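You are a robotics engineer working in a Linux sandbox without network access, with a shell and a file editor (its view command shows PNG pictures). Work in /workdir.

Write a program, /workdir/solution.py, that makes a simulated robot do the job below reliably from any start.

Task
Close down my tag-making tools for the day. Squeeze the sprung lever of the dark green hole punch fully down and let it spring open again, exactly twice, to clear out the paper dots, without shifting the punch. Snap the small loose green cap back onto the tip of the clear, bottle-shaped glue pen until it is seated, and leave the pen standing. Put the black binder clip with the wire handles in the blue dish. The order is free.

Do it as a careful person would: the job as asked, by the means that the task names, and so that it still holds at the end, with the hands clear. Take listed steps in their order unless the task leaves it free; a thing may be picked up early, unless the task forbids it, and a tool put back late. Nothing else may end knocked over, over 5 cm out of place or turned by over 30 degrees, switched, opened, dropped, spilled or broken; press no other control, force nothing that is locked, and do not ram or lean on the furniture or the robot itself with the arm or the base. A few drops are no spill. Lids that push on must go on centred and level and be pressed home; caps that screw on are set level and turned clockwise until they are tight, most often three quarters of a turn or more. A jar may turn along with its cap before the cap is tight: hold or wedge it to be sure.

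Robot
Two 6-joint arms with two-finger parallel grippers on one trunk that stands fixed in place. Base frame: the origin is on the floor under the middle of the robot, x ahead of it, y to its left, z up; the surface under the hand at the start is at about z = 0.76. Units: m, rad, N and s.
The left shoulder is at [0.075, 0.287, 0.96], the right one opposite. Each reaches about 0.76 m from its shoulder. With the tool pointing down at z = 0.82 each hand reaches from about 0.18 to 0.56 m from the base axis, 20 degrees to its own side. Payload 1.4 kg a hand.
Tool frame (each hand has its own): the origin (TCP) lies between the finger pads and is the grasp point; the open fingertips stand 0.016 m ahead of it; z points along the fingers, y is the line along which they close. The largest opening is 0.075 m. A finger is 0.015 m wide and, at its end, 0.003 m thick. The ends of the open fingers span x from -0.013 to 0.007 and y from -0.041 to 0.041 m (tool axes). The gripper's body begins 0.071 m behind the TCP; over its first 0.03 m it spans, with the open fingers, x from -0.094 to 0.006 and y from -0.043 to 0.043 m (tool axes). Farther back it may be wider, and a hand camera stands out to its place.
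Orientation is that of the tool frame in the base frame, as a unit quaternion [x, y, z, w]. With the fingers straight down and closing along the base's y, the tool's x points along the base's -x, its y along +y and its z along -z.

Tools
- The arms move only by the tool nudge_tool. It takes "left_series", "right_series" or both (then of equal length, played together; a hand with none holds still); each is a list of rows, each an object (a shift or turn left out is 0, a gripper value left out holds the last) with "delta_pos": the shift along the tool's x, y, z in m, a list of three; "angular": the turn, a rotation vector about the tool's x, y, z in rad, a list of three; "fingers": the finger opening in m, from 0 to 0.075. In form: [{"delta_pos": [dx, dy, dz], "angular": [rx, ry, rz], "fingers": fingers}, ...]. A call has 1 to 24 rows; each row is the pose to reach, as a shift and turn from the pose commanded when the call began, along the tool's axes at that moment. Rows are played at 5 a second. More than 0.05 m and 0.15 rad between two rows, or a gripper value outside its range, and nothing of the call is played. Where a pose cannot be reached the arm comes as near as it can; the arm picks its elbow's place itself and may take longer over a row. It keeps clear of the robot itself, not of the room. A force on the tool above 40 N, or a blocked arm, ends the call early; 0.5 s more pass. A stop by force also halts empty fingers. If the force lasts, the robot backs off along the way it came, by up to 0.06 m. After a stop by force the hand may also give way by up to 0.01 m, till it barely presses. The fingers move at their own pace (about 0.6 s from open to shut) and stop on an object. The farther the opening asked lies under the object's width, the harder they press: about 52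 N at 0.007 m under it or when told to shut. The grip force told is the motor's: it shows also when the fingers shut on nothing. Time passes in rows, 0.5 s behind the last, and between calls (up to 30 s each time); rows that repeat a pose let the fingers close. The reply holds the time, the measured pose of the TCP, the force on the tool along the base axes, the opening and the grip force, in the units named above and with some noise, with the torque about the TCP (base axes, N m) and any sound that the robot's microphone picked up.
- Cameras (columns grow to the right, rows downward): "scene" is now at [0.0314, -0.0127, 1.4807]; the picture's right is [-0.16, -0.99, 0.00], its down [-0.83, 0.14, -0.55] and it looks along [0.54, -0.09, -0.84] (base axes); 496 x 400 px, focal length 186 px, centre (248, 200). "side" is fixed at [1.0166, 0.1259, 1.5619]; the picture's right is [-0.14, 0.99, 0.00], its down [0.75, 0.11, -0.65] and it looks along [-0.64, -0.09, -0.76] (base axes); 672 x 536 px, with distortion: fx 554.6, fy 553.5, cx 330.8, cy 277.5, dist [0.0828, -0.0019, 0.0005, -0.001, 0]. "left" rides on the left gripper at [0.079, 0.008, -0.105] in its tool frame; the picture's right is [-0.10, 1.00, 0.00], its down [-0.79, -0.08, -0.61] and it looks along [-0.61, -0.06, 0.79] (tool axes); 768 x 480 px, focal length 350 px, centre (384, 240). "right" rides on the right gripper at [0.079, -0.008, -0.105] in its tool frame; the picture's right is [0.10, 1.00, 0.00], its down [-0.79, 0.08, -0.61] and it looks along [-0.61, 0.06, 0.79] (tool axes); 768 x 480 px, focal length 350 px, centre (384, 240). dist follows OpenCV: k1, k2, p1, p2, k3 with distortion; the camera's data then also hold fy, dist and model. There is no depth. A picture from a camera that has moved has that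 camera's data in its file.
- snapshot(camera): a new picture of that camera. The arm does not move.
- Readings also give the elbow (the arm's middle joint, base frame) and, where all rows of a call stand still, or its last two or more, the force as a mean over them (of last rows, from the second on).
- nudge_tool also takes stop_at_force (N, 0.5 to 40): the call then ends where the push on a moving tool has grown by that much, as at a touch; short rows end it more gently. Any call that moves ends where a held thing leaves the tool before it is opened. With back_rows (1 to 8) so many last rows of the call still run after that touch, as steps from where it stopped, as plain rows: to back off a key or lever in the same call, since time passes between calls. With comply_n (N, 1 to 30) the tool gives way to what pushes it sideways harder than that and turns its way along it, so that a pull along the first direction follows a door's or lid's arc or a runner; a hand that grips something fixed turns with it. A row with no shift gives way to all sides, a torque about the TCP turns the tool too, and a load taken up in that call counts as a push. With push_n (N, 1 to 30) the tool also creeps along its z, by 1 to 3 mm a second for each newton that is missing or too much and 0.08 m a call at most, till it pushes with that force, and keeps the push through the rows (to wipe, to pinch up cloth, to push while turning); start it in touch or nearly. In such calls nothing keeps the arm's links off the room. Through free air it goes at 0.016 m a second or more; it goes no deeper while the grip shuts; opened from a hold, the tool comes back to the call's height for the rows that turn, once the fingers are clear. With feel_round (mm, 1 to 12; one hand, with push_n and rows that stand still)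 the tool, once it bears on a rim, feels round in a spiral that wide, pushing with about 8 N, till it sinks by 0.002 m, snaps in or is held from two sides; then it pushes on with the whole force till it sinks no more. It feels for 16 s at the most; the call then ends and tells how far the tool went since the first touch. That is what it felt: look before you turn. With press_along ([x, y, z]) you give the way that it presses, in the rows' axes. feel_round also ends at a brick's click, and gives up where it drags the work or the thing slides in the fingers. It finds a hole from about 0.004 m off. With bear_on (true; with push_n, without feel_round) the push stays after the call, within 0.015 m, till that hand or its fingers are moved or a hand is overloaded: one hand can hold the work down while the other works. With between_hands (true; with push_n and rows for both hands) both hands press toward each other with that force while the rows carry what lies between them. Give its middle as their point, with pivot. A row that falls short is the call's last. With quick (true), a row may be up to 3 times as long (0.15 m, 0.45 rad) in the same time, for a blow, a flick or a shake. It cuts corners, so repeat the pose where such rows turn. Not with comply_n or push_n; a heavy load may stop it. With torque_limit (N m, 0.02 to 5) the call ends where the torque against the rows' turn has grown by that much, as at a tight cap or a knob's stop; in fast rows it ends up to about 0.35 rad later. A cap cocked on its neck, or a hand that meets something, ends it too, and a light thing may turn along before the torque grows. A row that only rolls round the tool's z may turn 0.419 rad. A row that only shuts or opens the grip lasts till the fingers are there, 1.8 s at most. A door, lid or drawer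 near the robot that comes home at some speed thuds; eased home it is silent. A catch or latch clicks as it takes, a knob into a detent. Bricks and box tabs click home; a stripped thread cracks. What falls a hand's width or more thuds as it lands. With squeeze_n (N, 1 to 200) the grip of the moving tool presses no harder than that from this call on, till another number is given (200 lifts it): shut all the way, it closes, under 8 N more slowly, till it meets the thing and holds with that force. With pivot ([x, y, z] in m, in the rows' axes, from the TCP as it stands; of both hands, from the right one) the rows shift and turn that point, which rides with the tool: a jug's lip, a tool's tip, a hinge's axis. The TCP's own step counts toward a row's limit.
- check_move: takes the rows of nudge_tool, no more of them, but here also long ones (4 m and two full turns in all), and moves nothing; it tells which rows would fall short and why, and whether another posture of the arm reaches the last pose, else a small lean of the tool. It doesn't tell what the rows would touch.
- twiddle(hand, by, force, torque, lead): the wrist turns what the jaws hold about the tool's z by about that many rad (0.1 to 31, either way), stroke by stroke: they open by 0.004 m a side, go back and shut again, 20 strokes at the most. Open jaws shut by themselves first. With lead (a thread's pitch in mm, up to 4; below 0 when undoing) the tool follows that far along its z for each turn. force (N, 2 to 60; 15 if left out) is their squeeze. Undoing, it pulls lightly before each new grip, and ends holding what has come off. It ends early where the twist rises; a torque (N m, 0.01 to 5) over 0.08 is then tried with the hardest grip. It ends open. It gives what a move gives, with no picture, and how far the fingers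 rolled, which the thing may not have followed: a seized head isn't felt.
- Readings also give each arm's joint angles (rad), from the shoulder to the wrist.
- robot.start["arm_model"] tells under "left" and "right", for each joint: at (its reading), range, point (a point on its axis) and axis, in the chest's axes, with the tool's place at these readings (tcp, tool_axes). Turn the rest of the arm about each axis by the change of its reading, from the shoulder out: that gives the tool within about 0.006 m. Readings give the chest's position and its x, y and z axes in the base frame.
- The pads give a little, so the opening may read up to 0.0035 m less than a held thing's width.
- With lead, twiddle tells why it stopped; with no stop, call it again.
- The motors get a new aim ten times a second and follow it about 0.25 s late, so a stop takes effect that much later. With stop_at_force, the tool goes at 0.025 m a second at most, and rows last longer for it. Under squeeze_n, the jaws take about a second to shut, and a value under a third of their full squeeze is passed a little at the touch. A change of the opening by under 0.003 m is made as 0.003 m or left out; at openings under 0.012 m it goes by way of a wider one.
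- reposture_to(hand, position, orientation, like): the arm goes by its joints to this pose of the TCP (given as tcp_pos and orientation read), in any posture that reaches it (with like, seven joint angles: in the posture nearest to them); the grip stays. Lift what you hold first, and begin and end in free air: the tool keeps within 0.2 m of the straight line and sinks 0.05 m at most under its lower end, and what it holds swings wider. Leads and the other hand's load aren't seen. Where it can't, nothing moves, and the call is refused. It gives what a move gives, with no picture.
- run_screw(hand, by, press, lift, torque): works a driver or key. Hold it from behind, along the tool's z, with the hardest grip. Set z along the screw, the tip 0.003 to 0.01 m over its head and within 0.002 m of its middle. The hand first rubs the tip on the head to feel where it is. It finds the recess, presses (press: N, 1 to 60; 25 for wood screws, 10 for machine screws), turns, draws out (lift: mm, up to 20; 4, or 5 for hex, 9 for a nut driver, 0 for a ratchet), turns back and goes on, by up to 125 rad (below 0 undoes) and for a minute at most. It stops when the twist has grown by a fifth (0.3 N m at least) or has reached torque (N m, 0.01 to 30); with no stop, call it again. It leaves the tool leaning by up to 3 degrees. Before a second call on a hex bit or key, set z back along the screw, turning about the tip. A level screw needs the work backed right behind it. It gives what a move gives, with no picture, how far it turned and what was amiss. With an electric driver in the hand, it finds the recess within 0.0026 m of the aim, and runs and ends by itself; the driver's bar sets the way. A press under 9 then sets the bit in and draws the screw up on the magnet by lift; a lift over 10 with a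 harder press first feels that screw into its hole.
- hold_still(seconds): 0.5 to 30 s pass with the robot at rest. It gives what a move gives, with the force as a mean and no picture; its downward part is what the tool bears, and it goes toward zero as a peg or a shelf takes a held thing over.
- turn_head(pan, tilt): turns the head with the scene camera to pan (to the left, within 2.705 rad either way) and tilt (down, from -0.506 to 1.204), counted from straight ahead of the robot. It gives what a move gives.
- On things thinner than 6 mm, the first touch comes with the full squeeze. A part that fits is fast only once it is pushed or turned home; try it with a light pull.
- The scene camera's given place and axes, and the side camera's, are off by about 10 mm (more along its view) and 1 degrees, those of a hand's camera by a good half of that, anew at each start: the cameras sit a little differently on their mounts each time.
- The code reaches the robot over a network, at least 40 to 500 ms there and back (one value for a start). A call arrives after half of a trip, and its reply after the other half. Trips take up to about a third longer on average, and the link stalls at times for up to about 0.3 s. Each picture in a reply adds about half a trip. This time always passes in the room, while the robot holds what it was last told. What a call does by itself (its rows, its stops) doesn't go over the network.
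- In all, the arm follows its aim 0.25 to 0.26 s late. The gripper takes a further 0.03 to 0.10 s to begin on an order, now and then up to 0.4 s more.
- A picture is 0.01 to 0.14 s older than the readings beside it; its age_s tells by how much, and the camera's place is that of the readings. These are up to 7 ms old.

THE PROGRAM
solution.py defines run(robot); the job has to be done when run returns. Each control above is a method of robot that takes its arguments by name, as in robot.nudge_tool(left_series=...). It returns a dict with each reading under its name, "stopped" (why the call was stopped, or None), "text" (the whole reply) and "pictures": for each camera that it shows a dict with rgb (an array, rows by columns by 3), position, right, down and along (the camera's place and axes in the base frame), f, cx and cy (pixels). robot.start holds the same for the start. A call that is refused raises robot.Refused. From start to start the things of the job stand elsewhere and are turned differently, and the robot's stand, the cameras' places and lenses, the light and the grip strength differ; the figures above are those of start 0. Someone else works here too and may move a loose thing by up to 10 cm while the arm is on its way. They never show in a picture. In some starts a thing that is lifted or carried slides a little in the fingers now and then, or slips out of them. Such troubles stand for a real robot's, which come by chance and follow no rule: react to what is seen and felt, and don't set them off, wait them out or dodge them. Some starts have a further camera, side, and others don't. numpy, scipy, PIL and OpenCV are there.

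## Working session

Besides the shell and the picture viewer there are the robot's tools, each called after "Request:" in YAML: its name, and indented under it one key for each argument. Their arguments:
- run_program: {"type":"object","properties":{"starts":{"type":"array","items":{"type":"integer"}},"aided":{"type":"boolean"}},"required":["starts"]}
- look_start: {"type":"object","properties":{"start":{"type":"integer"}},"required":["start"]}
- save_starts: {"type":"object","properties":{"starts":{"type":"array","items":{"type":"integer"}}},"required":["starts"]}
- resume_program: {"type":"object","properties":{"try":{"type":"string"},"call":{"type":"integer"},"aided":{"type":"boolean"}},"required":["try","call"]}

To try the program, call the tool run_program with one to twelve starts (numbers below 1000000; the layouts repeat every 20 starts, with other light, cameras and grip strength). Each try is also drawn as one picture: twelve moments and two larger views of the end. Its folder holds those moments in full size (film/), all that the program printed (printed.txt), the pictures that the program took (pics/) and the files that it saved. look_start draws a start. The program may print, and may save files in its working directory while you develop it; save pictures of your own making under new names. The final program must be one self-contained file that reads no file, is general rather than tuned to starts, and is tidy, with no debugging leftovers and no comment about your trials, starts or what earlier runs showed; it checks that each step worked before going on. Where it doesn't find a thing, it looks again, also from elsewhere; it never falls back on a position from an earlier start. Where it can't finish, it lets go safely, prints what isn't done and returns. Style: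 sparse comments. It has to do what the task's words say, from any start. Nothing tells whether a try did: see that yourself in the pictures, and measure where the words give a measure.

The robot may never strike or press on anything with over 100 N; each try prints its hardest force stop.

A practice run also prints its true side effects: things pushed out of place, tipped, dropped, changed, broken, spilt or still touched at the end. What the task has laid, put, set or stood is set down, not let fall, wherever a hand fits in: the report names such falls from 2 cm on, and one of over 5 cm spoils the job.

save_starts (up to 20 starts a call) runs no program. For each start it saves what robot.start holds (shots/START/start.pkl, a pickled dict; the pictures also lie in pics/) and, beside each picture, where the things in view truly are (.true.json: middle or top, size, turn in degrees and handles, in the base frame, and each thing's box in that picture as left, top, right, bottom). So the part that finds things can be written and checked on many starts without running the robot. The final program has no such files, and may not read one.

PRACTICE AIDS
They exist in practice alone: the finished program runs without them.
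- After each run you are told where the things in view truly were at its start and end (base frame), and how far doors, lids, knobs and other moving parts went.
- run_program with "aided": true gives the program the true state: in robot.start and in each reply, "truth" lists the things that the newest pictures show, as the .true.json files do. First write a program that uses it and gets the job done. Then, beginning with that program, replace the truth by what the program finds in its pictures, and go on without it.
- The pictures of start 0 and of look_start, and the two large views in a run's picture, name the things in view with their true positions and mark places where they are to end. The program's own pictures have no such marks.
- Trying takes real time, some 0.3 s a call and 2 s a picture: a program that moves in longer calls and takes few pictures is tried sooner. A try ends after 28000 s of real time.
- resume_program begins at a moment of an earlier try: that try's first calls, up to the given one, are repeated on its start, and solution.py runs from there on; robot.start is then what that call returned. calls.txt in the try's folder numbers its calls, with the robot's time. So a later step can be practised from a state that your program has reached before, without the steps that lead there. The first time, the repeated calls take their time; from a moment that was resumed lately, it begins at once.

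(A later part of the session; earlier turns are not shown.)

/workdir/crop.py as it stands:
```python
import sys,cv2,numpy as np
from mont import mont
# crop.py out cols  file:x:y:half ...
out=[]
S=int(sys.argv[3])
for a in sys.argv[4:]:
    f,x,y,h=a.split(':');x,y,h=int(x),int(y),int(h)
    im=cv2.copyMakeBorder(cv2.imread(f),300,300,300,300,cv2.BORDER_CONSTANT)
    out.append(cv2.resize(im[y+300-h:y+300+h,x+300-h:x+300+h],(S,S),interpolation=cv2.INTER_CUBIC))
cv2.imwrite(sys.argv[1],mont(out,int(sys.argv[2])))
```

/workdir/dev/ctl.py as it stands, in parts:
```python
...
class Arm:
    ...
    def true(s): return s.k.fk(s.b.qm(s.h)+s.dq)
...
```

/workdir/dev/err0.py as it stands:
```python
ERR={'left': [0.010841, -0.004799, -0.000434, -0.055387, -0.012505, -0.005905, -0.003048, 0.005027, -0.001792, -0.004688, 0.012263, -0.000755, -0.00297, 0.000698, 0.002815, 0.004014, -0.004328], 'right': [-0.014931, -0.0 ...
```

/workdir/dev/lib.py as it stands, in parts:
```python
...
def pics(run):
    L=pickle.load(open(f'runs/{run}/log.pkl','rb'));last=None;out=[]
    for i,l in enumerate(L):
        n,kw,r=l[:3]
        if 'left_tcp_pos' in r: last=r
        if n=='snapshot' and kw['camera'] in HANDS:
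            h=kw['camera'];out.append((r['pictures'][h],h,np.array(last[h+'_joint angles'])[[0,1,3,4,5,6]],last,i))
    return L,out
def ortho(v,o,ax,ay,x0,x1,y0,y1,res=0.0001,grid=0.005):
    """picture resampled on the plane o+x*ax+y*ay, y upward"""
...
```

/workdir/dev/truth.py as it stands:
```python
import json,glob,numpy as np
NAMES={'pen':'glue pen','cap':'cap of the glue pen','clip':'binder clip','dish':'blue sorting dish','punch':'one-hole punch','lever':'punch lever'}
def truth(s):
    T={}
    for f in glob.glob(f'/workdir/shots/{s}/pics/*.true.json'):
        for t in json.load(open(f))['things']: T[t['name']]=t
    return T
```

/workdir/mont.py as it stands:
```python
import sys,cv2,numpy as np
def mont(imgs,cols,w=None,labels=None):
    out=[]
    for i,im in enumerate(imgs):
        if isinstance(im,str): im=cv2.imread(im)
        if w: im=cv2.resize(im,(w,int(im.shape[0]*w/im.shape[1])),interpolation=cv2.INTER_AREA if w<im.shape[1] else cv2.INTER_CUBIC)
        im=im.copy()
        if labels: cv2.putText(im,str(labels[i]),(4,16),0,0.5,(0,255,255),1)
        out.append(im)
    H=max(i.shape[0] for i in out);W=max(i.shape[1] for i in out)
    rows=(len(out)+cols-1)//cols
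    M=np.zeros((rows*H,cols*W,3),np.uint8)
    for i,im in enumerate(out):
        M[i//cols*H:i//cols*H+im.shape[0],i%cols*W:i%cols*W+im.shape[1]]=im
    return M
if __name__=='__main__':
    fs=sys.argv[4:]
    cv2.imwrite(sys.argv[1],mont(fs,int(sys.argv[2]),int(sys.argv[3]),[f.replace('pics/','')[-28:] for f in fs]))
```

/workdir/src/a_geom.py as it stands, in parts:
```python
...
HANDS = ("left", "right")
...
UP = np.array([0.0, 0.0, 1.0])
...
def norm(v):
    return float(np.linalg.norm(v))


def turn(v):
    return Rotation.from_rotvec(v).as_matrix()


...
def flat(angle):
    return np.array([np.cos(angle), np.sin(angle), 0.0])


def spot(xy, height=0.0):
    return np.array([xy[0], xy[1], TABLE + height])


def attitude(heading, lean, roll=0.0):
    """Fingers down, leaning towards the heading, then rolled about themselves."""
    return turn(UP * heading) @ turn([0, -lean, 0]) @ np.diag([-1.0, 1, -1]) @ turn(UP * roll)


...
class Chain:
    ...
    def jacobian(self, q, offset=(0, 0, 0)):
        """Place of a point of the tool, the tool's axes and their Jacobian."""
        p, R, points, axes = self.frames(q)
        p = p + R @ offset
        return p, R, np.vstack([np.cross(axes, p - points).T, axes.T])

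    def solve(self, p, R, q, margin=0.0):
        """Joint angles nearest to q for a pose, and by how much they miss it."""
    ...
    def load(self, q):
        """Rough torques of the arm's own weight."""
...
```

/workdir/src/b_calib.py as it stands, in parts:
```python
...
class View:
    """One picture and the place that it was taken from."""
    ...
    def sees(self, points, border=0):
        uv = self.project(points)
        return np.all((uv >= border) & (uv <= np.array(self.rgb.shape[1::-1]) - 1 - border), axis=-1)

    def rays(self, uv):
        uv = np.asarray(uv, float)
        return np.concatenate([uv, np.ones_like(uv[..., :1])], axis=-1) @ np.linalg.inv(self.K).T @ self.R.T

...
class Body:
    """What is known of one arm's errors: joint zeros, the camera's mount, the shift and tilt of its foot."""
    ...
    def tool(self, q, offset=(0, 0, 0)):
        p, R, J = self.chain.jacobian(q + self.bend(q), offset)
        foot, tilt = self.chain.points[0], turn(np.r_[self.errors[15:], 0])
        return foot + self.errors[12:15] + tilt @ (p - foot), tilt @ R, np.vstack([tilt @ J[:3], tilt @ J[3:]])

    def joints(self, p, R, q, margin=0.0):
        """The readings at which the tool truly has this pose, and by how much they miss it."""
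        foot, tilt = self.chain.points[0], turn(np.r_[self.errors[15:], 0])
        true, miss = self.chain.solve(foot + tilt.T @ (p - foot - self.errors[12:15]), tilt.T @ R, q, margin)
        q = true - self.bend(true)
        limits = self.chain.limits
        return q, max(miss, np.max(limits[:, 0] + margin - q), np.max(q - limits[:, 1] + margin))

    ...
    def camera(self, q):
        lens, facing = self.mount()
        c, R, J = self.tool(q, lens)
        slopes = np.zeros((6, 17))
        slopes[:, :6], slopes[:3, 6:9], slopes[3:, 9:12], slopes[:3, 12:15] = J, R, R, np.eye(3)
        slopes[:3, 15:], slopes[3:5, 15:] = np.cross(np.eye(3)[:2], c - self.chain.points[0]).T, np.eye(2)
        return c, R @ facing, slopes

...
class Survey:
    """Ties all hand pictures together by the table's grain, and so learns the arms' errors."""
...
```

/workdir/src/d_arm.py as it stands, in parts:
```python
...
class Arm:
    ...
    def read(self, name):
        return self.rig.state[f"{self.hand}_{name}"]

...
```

View /workdir/v/a.png

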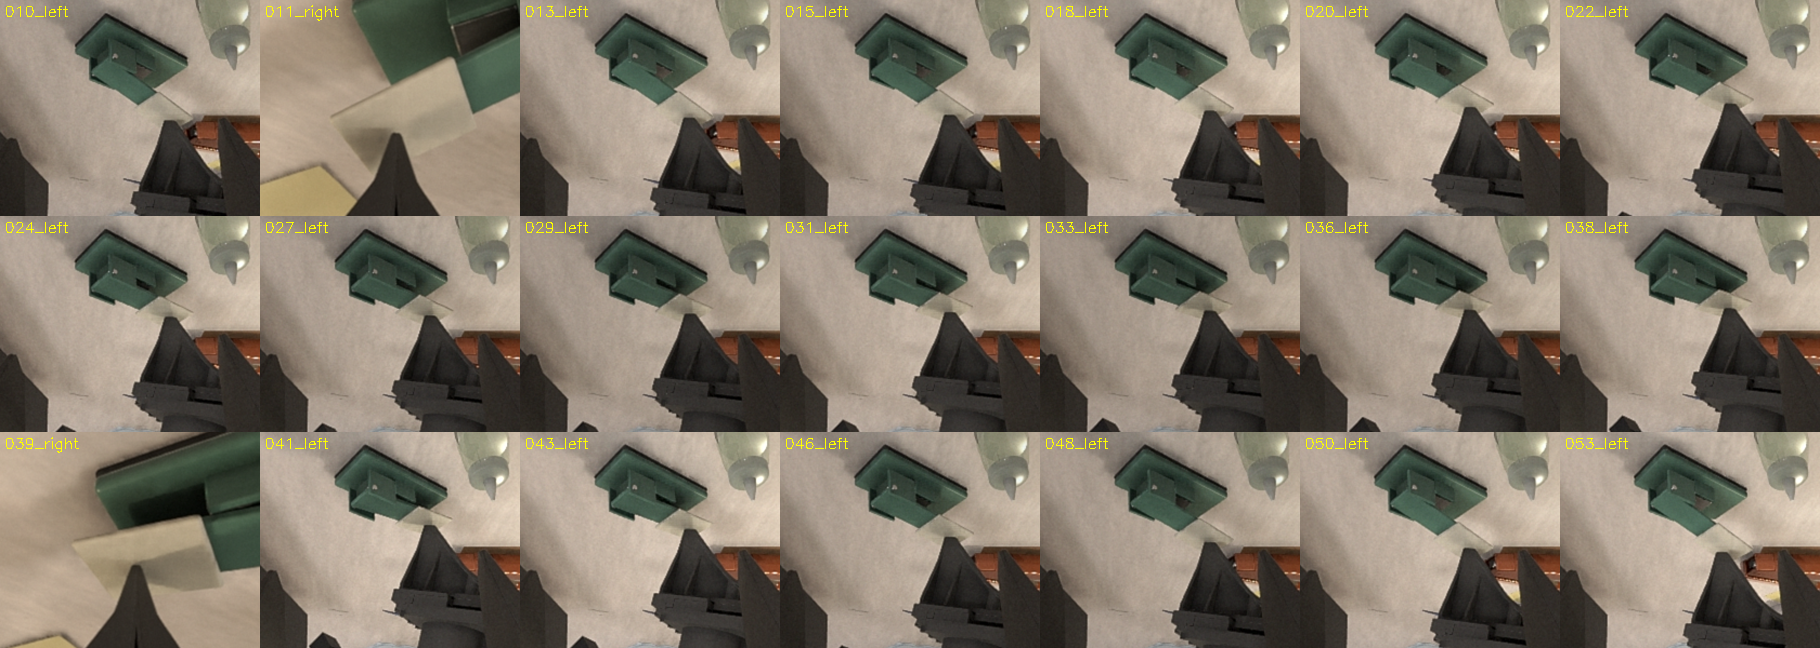

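```bash
cd /workdir/dev; export OMP_NUM_THREADS=1 OPENBLAS_NUM_THREADS=1; cat > t9.py <<'E'
from lib import *
from truth import *
rows={k:[] for k in NAMES}
for s in range(40):
    st=pickle.load(open(f'shots/{s}/start.pkl','rb'))
    for h in HANDS:
        T={t['name']:t for t in json.load(open(f'shots/{s}/pics/000_{h}.true.json'))['things']}
        v=View(st['pictures'][h])
        for k,n in NAMES.items():
            if n in T and 'box' in T[n]:
                x0,y0,x1,y1=T[n]['box'];cx,cy=(x0+x1)//2,(y0+y1)//2;r=int(max(x1-x0,y1-y0)*0.7)+4
                if min(cx-r,cy-r)<0 or cx+r>=768 or cy+r>=480: continue
                c=v.colour[cy-r:cy+r,cx-r:cx+r];im=v.rgb[cy-r:cy+r,cx-r:cx+r,::-1]
                rows[k].append((s,h,im,c))
def fc(c):
    return np.clip(np.dstack([128+c[...,1]*300,128-c[...,0]*200,200+c[...,2]*80]),0,255).astype(np.uint8)
for k in('pen',):
    R=rows[k][::max(1,len(rows[k])//24)][:24]
    ims=[];lab=[]
    for s,h,im,c in R:
        cs=cv2.GaussianBlur(c,(0,0),1.0)
        ims+=[im,cv2.cvtColor(np.clip(200+cs[...,0]*900,0,255).astype(np.uint8),cv2.COLOR_GRAY2BGR)];lab+=[f'{s}{h[0]}','']
    cv2.imwrite('v/a.png',mont([i[::-1,::-1] for i in ims],12,160,lab))
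for k in('cap','punch','dish','clip','pen'):
    o=[]
    for s,h,im,c in rows[k]:
        n=len(c)//2;w=max(1,n//7);o.append(np.median(c[n-w:n+w+1,n-w:n+w+1].reshape(-1,3),axis=0))
    print(k,len(o));print(np.percentile(o,[0,10,50,90,100],axis=0).T)
E
python3 t9.py
```

```text
cap 62
[[-0.54  -0.531 -0.501 -0.432 -0.266]
 [-0.26  -0.243 -0.22  -0.19  -0.151]
 [-0.979 -0.814 -0.588 -0.466 -0.36 ]]
punch 33
[[-0.336 -0.321 -0.302 -0.283 -0.236]
 [-0.111 -0.108 -0.094 -0.077 -0.065]
 [-1.04  -0.965 -0.491 -0.431 -0.383]]
dish 59
[[-0.28  -0.267 -0.256 -0.229  0.004]
 [-0.016  0.074  0.094  0.112  0.134]
 [-1.139 -0.616 -0.489 -0.415 -0.389]]
clip 68
[[-0.015 -0.007  0.017  0.027  0.037]
 [-0.068 -0.058 -0.028  0.01   0.037]
 [-1.628 -1.525 -1.25  -0.722 -0.419]]
pen 64
[[-0.078 -0.069 -0.057 -0.033 -0.005]
 [-0.128 -0.101 -0.078 -0.057  0.01 ]
 [-1.227 -0.252 -0.133 -0.029  0.012]]
```

View /workdir/v/a.png

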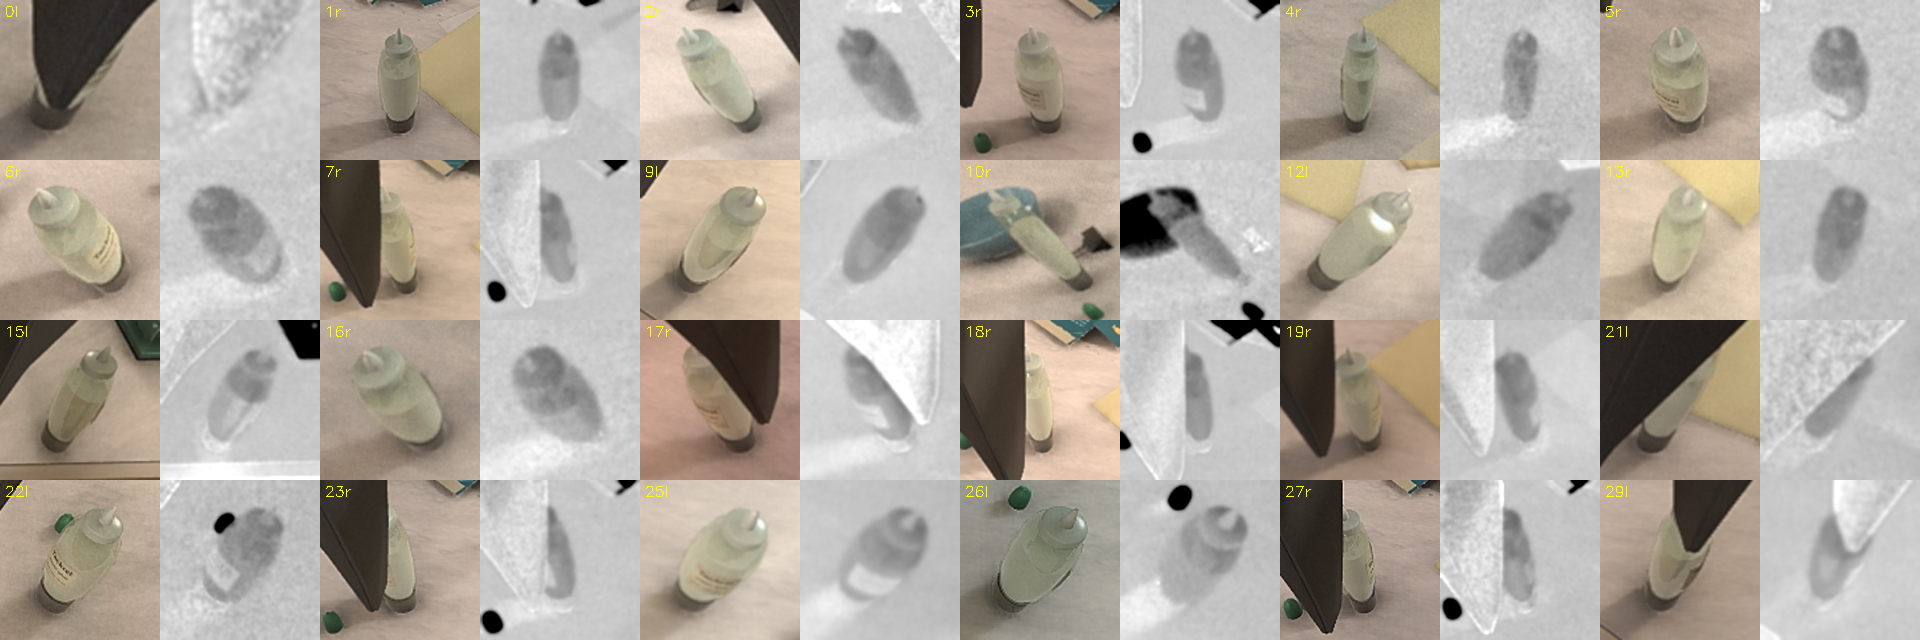

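```bash
cd /workdir/dev; export OMP_NUM_THREADS=1 OPENBLAS_NUM_THREADS=1; cat > t10.py <<'E'
from lib import *
exec(open('dev/err0.py').read())
ims=[]
for run,h,ks in(('007_start0','right',(0,3)),('008_start0','left',(0,))):
    L,P=pics(run);S=Survey(L[0][2])
    for x in HANDS: S.bodies[x].errors=np.array(ERR[x])
    o='left' if h=='right' else 'right'
    Q=[p for p in P if p[1]==h]
    for k in ks:
        pic,_,q,last,i=Q[k];v=View(pic,h);v.c,v.R,_=S.bodies[h].camera(q)
        p,R,_=S.bodies[o].tool(np.array(last[o+'_joint angles'])[[0,1,3,4,5,6]])
        print(np.degrees(np.arccos(abs(v.rays([384,150])@R[:,1])/norm(v.rays([384,150])))), R.T@(v.c-p))
        ims.append(ortho(v,p,R[:,0],-R[:,2],-0.14,0.16,-0.03,0.24,0.0005,0.02))
cv2.imwrite('v/a.png',mont(ims,3))
E
python3 t10.py; cd ..; python3 crop.py v/b.png 3 600 shots/0/pics/000_side.png:330:130:150 shots/8/pics/000_side.png:330:130:150 runs/008_start0/film/$(ls runs/008_start0/film | sed -n 6p):330:200:200; ls runs/008_start0/film
```

```text
31.546251627856684 [-0.115 -0.21  -0.052]
19.210671306005302 [-0.05  -0.223 -0.013]
39.45978036604242 [-0.129  0.314 -0.122]
00_0s.png
01_7s.png
02_7s.png
03_12s.png
04_18s.png
05_24s.png
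06_24s.png
07_30s.png
08_35s.png
09_41s.png
10_41s.png
11_41s.png
```

View /workdir/v/a.png

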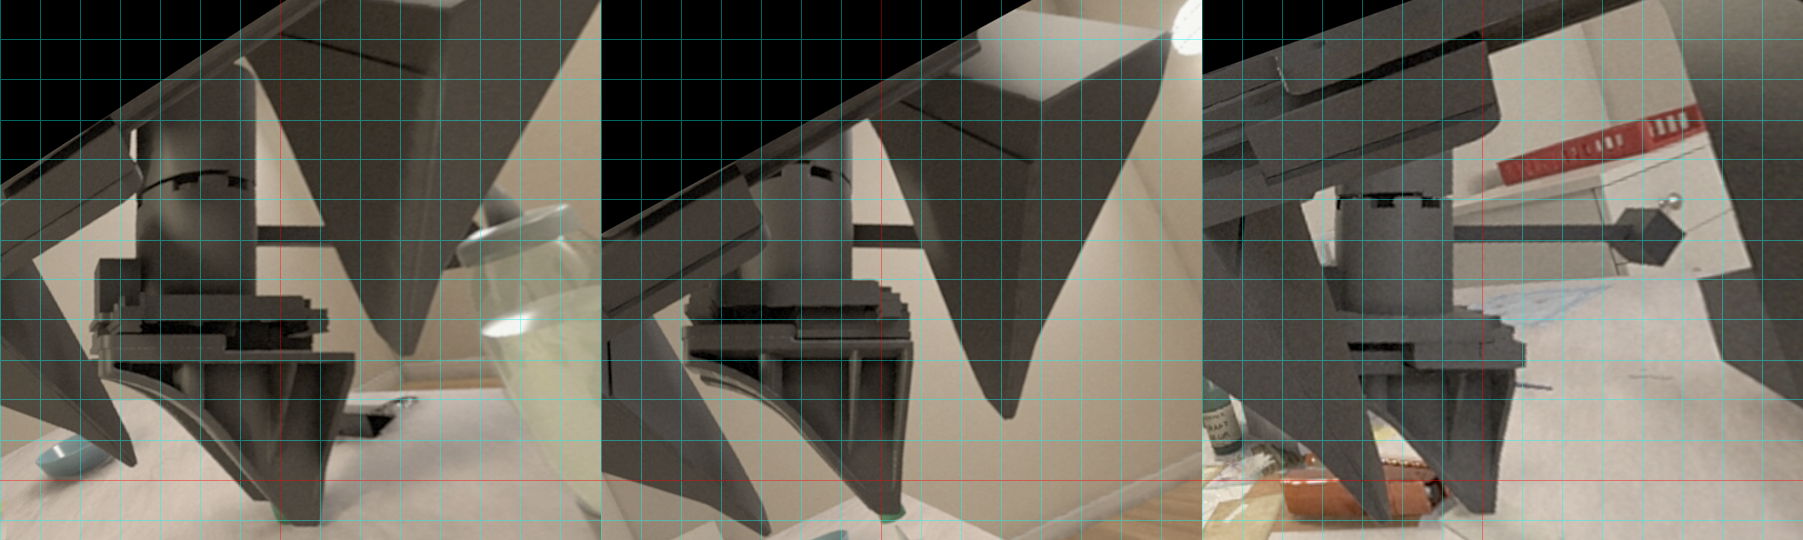

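View /workdir/v/b.png

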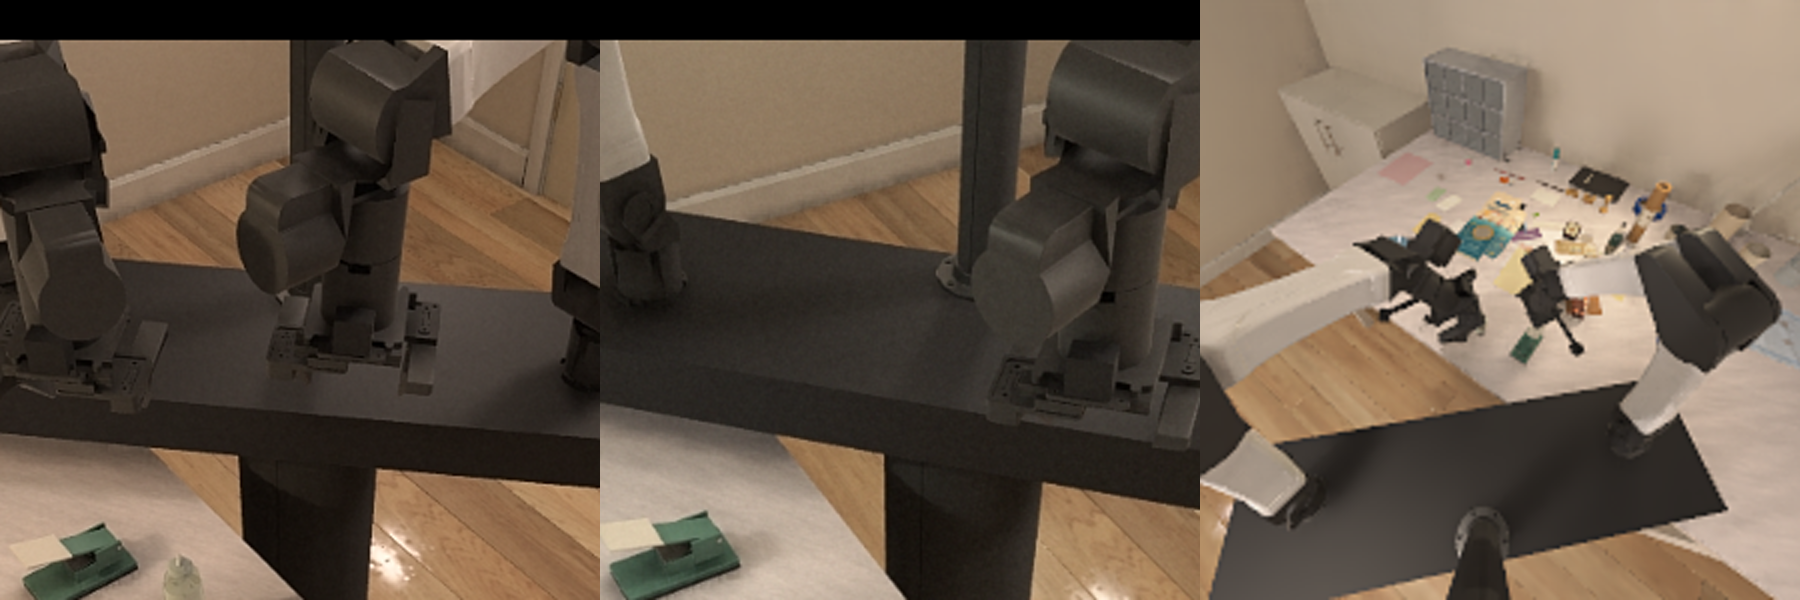

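```bash
cd /workdir/dev; export OMP_NUM_THREADS=1 OPENBLAS_NUM_THREADS=1; python3 - <<'E'
from truth import *
for k,n in NAMES.items():
    print(k,{tuple(truth(s)[n].get('size',())) for s in range(40) if n in truth(s)})
E
cat > t8.py <<'E'
from lib import *
S=pickle.load(open('runs/003_start0/S2.pkl','rb'))
o=np.array([0.3845,-0.0674,0.76]);ims=[];lab=[]
for i,v in enumerate(S.views):
    d=o+UP*0.06-v.c
    if v.sees(o,10) and v.sees(o+UP*0.11,10) and norm(d)<0.3 and v.links and -d[2]/norm(d)<0.62:
        az=np.arctan2(d[1],d[0]);print(i,np.degrees(az),np.degrees(np.arcsin(-d[2]/norm(d))),norm(d))
        ims.append(ortho(v,o,flat(az-np.pi/2),UP,-0.025,0.025,-0.012,0.125,0.00016,0.005));lab.append(i)
cv2.imwrite('v/a.png',mont(ims[:6],6,None,lab))
E
python3 t8.py
```

```text
pen {(0.036, 0.029, 0.114)}
cap {(0.014, 0.014, 0.019)}
clip {(0.032, 0.053, 0.017)}
dish {(0.112, 0.109, 0.033)}
punch {(0.05, 0.1, 0.04)}
lever {()}
14 -60.97177444156459 34.6534227197009 0.24884367177265163
53 101.88297871292298 20.570532827318466 0.17346636631352874
55 101.79271040455114 20.478498011909934 0.1733893794600459
57 101.75958180073758 20.44202260387136 0.17319123334535408
59 101.74294104938879 20.387987060065736 0.17309852917565335
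64 54.90687747792972 21.388244984957133 0.2799852212955511
70 -81.46484728882405 33.01443644194138 0.25993203278103444
73 -50.706022527339435 29.797877370666868 0.20748920810071583
```

View /workdir/v/a.png

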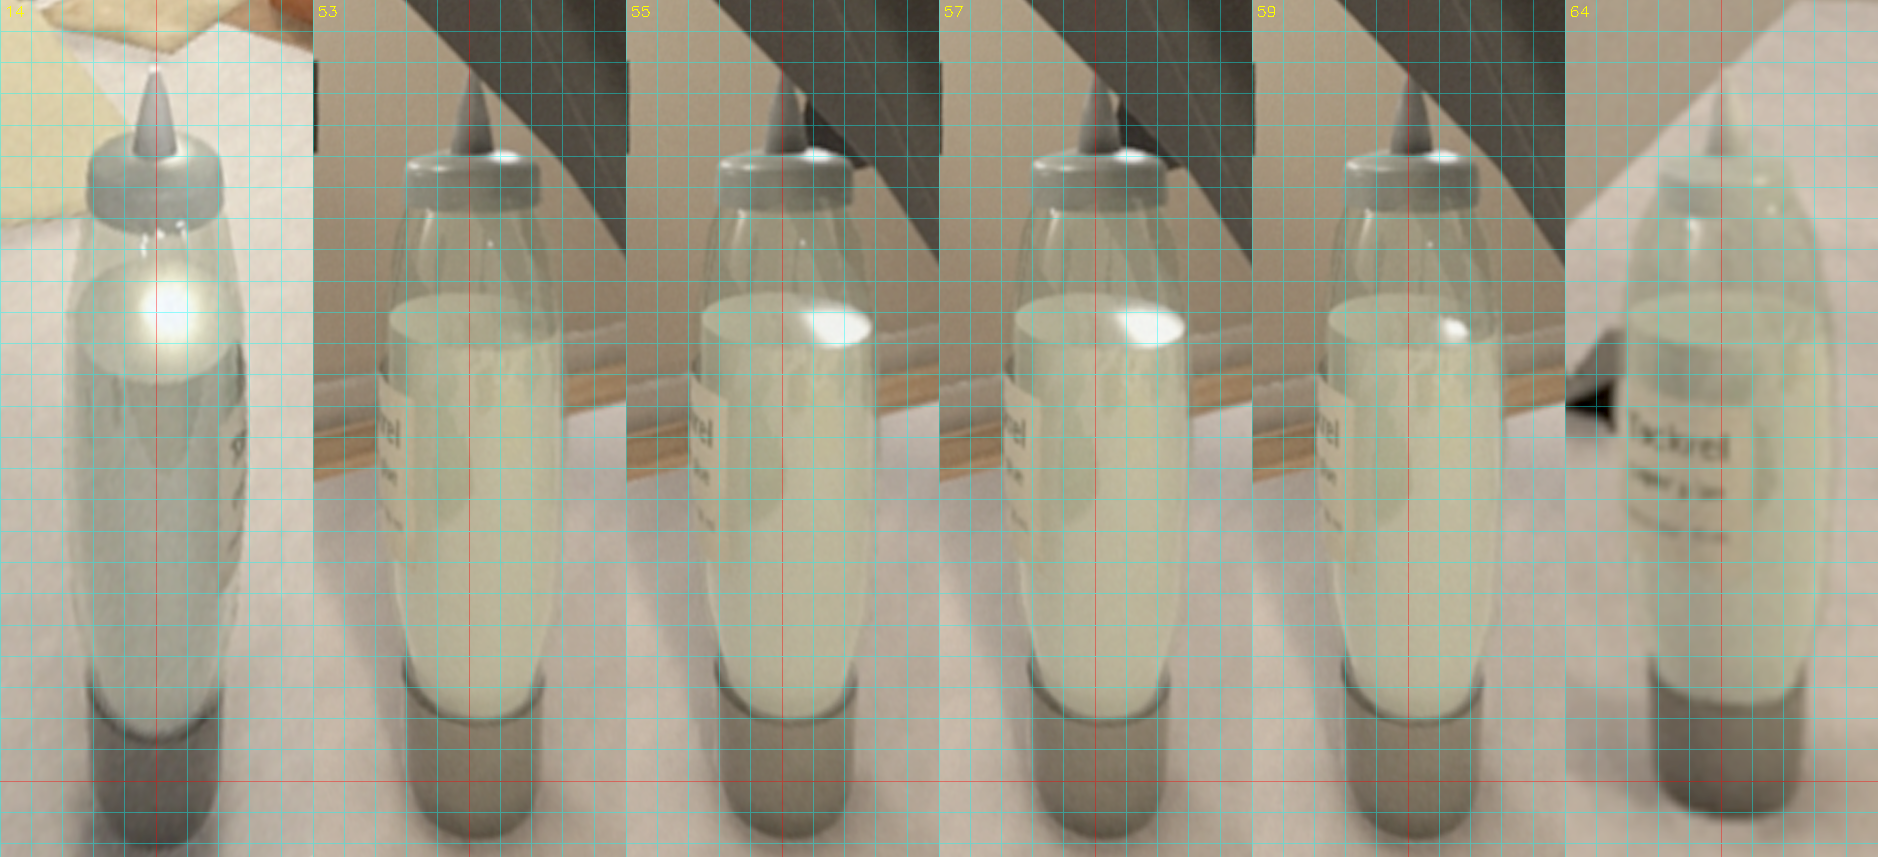

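```bash
cd /workdir/dev; export OMP_NUM_THREADS=1 OPENBLAS_NUM_THREADS=1; cat > t11.py <<'E'
from lib import *
D=[]
for run in('007_start0','008_start0'):
    L,P=pics(run);st=L[0][2]
    for h in HANDS:
        ch=Body(st,h).chain
        cp=np.array(st[h+'_tcp_pos']);cR=Rotation.from_quat(st[h+'_orientation']).as_matrix()
        for n,kw,r in L[1:]:
            if n!='nudge_tool' or h+'_series' not in kw: continue
            row=kw[h+'_series'][-1];cp=cp+cR@row['delta_pos'];cR=cR@turn(row['angular'])
            q=ch.solve(np.array(r[h+'_tcp_pos']),Rotation.from_quat(r[h+'_orientation']).as_matrix(),np.array(r[h+'_joint angles'])[ch.used],-0.1)[0]
            a=ch.solve(cp,cR,q)[0];J=ch.jacobian(q)[2]
            D.append(np.r_[a-q,-J.T@np.r_[r[h+'_force'],r[h+'_torque']]])
D=np.array(D)
for j in range(6):
    x,y=D[:,j],D[:,6+j];k=np.polyfit(x,y,1);print(j,k,np.std(y-np.polyval(k,x)),x.min(),x.max())
st=pickle.load(open('shots/0/start.pkl','rb'));B=Body(st,'left');foot=B.chain.points[0]
print(B.chain.limits)
print('max radius: rows delta, cols lean')
for d in(0,0.3,0.6,0.9,1.2,1.57):
    o=[]
    for lean in(0,0.2,0.4,0.5,0.6,0.7,0.8):
        R=attitude(-0.4+d,lean);best=0
        for r in np.arange(0.4,0.75,0.005):
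            if B.joints(spot(foot+flat(-0.4)*r,0.02),R,B.chain.zero,0.05)[1]<5e-4: best=r
        o.append(best)
    print(d,np.array(o))
E
python3 t11.py
```

```text
0 [12.745 -0.019] 0.246350055201985 -0.007387880323637297 0.014562709003178798
1 [72.448  0.114] 0.7981701296053757 -0.02265697738132466 0.15865297766427744
2 [76.836  0.062] 0.8544594572336913 -0.014383607909906782 0.10319108351929351
3 [10.215 -0.034] 0.6946846511687603 -0.03536589433971271 0.12596356605544723
4 [-3.432  0.01 ] 0.0949371399660215 -0.010715483222064837 0.01873023899092252
5 [ 5.491 -0.013] 0.04923186881267973 -0.007854371609252175 0.010071616461952981
[[-2.583  3.019]
 [-1.536  2.059]
 [ 0.035  3.054]
 [-1.536  1.536]
 [ 0.035  3.107]
 [-2.059  2.059]]
max radius: rows delta, cols lean
0 [0.485 0.535 0.585 0.61  0.63  0.655 0.675]
0.3 [0.49  0.535 0.58  0.605 0.625 0.65  0.67 ]
0.6 [0.495 0.535 0.575 0.595 0.615 0.635 0.65 ]
0.9 [0.5   0.535 0.565 0.58  0.59  0.605 0.62 ]
1.2 [0.515 0.53  0.55  0.555 0.565 0.57  0.575]
1.57 [0.53  0.53  0.53  0.525 0.52  0.515 0.51 ]
```

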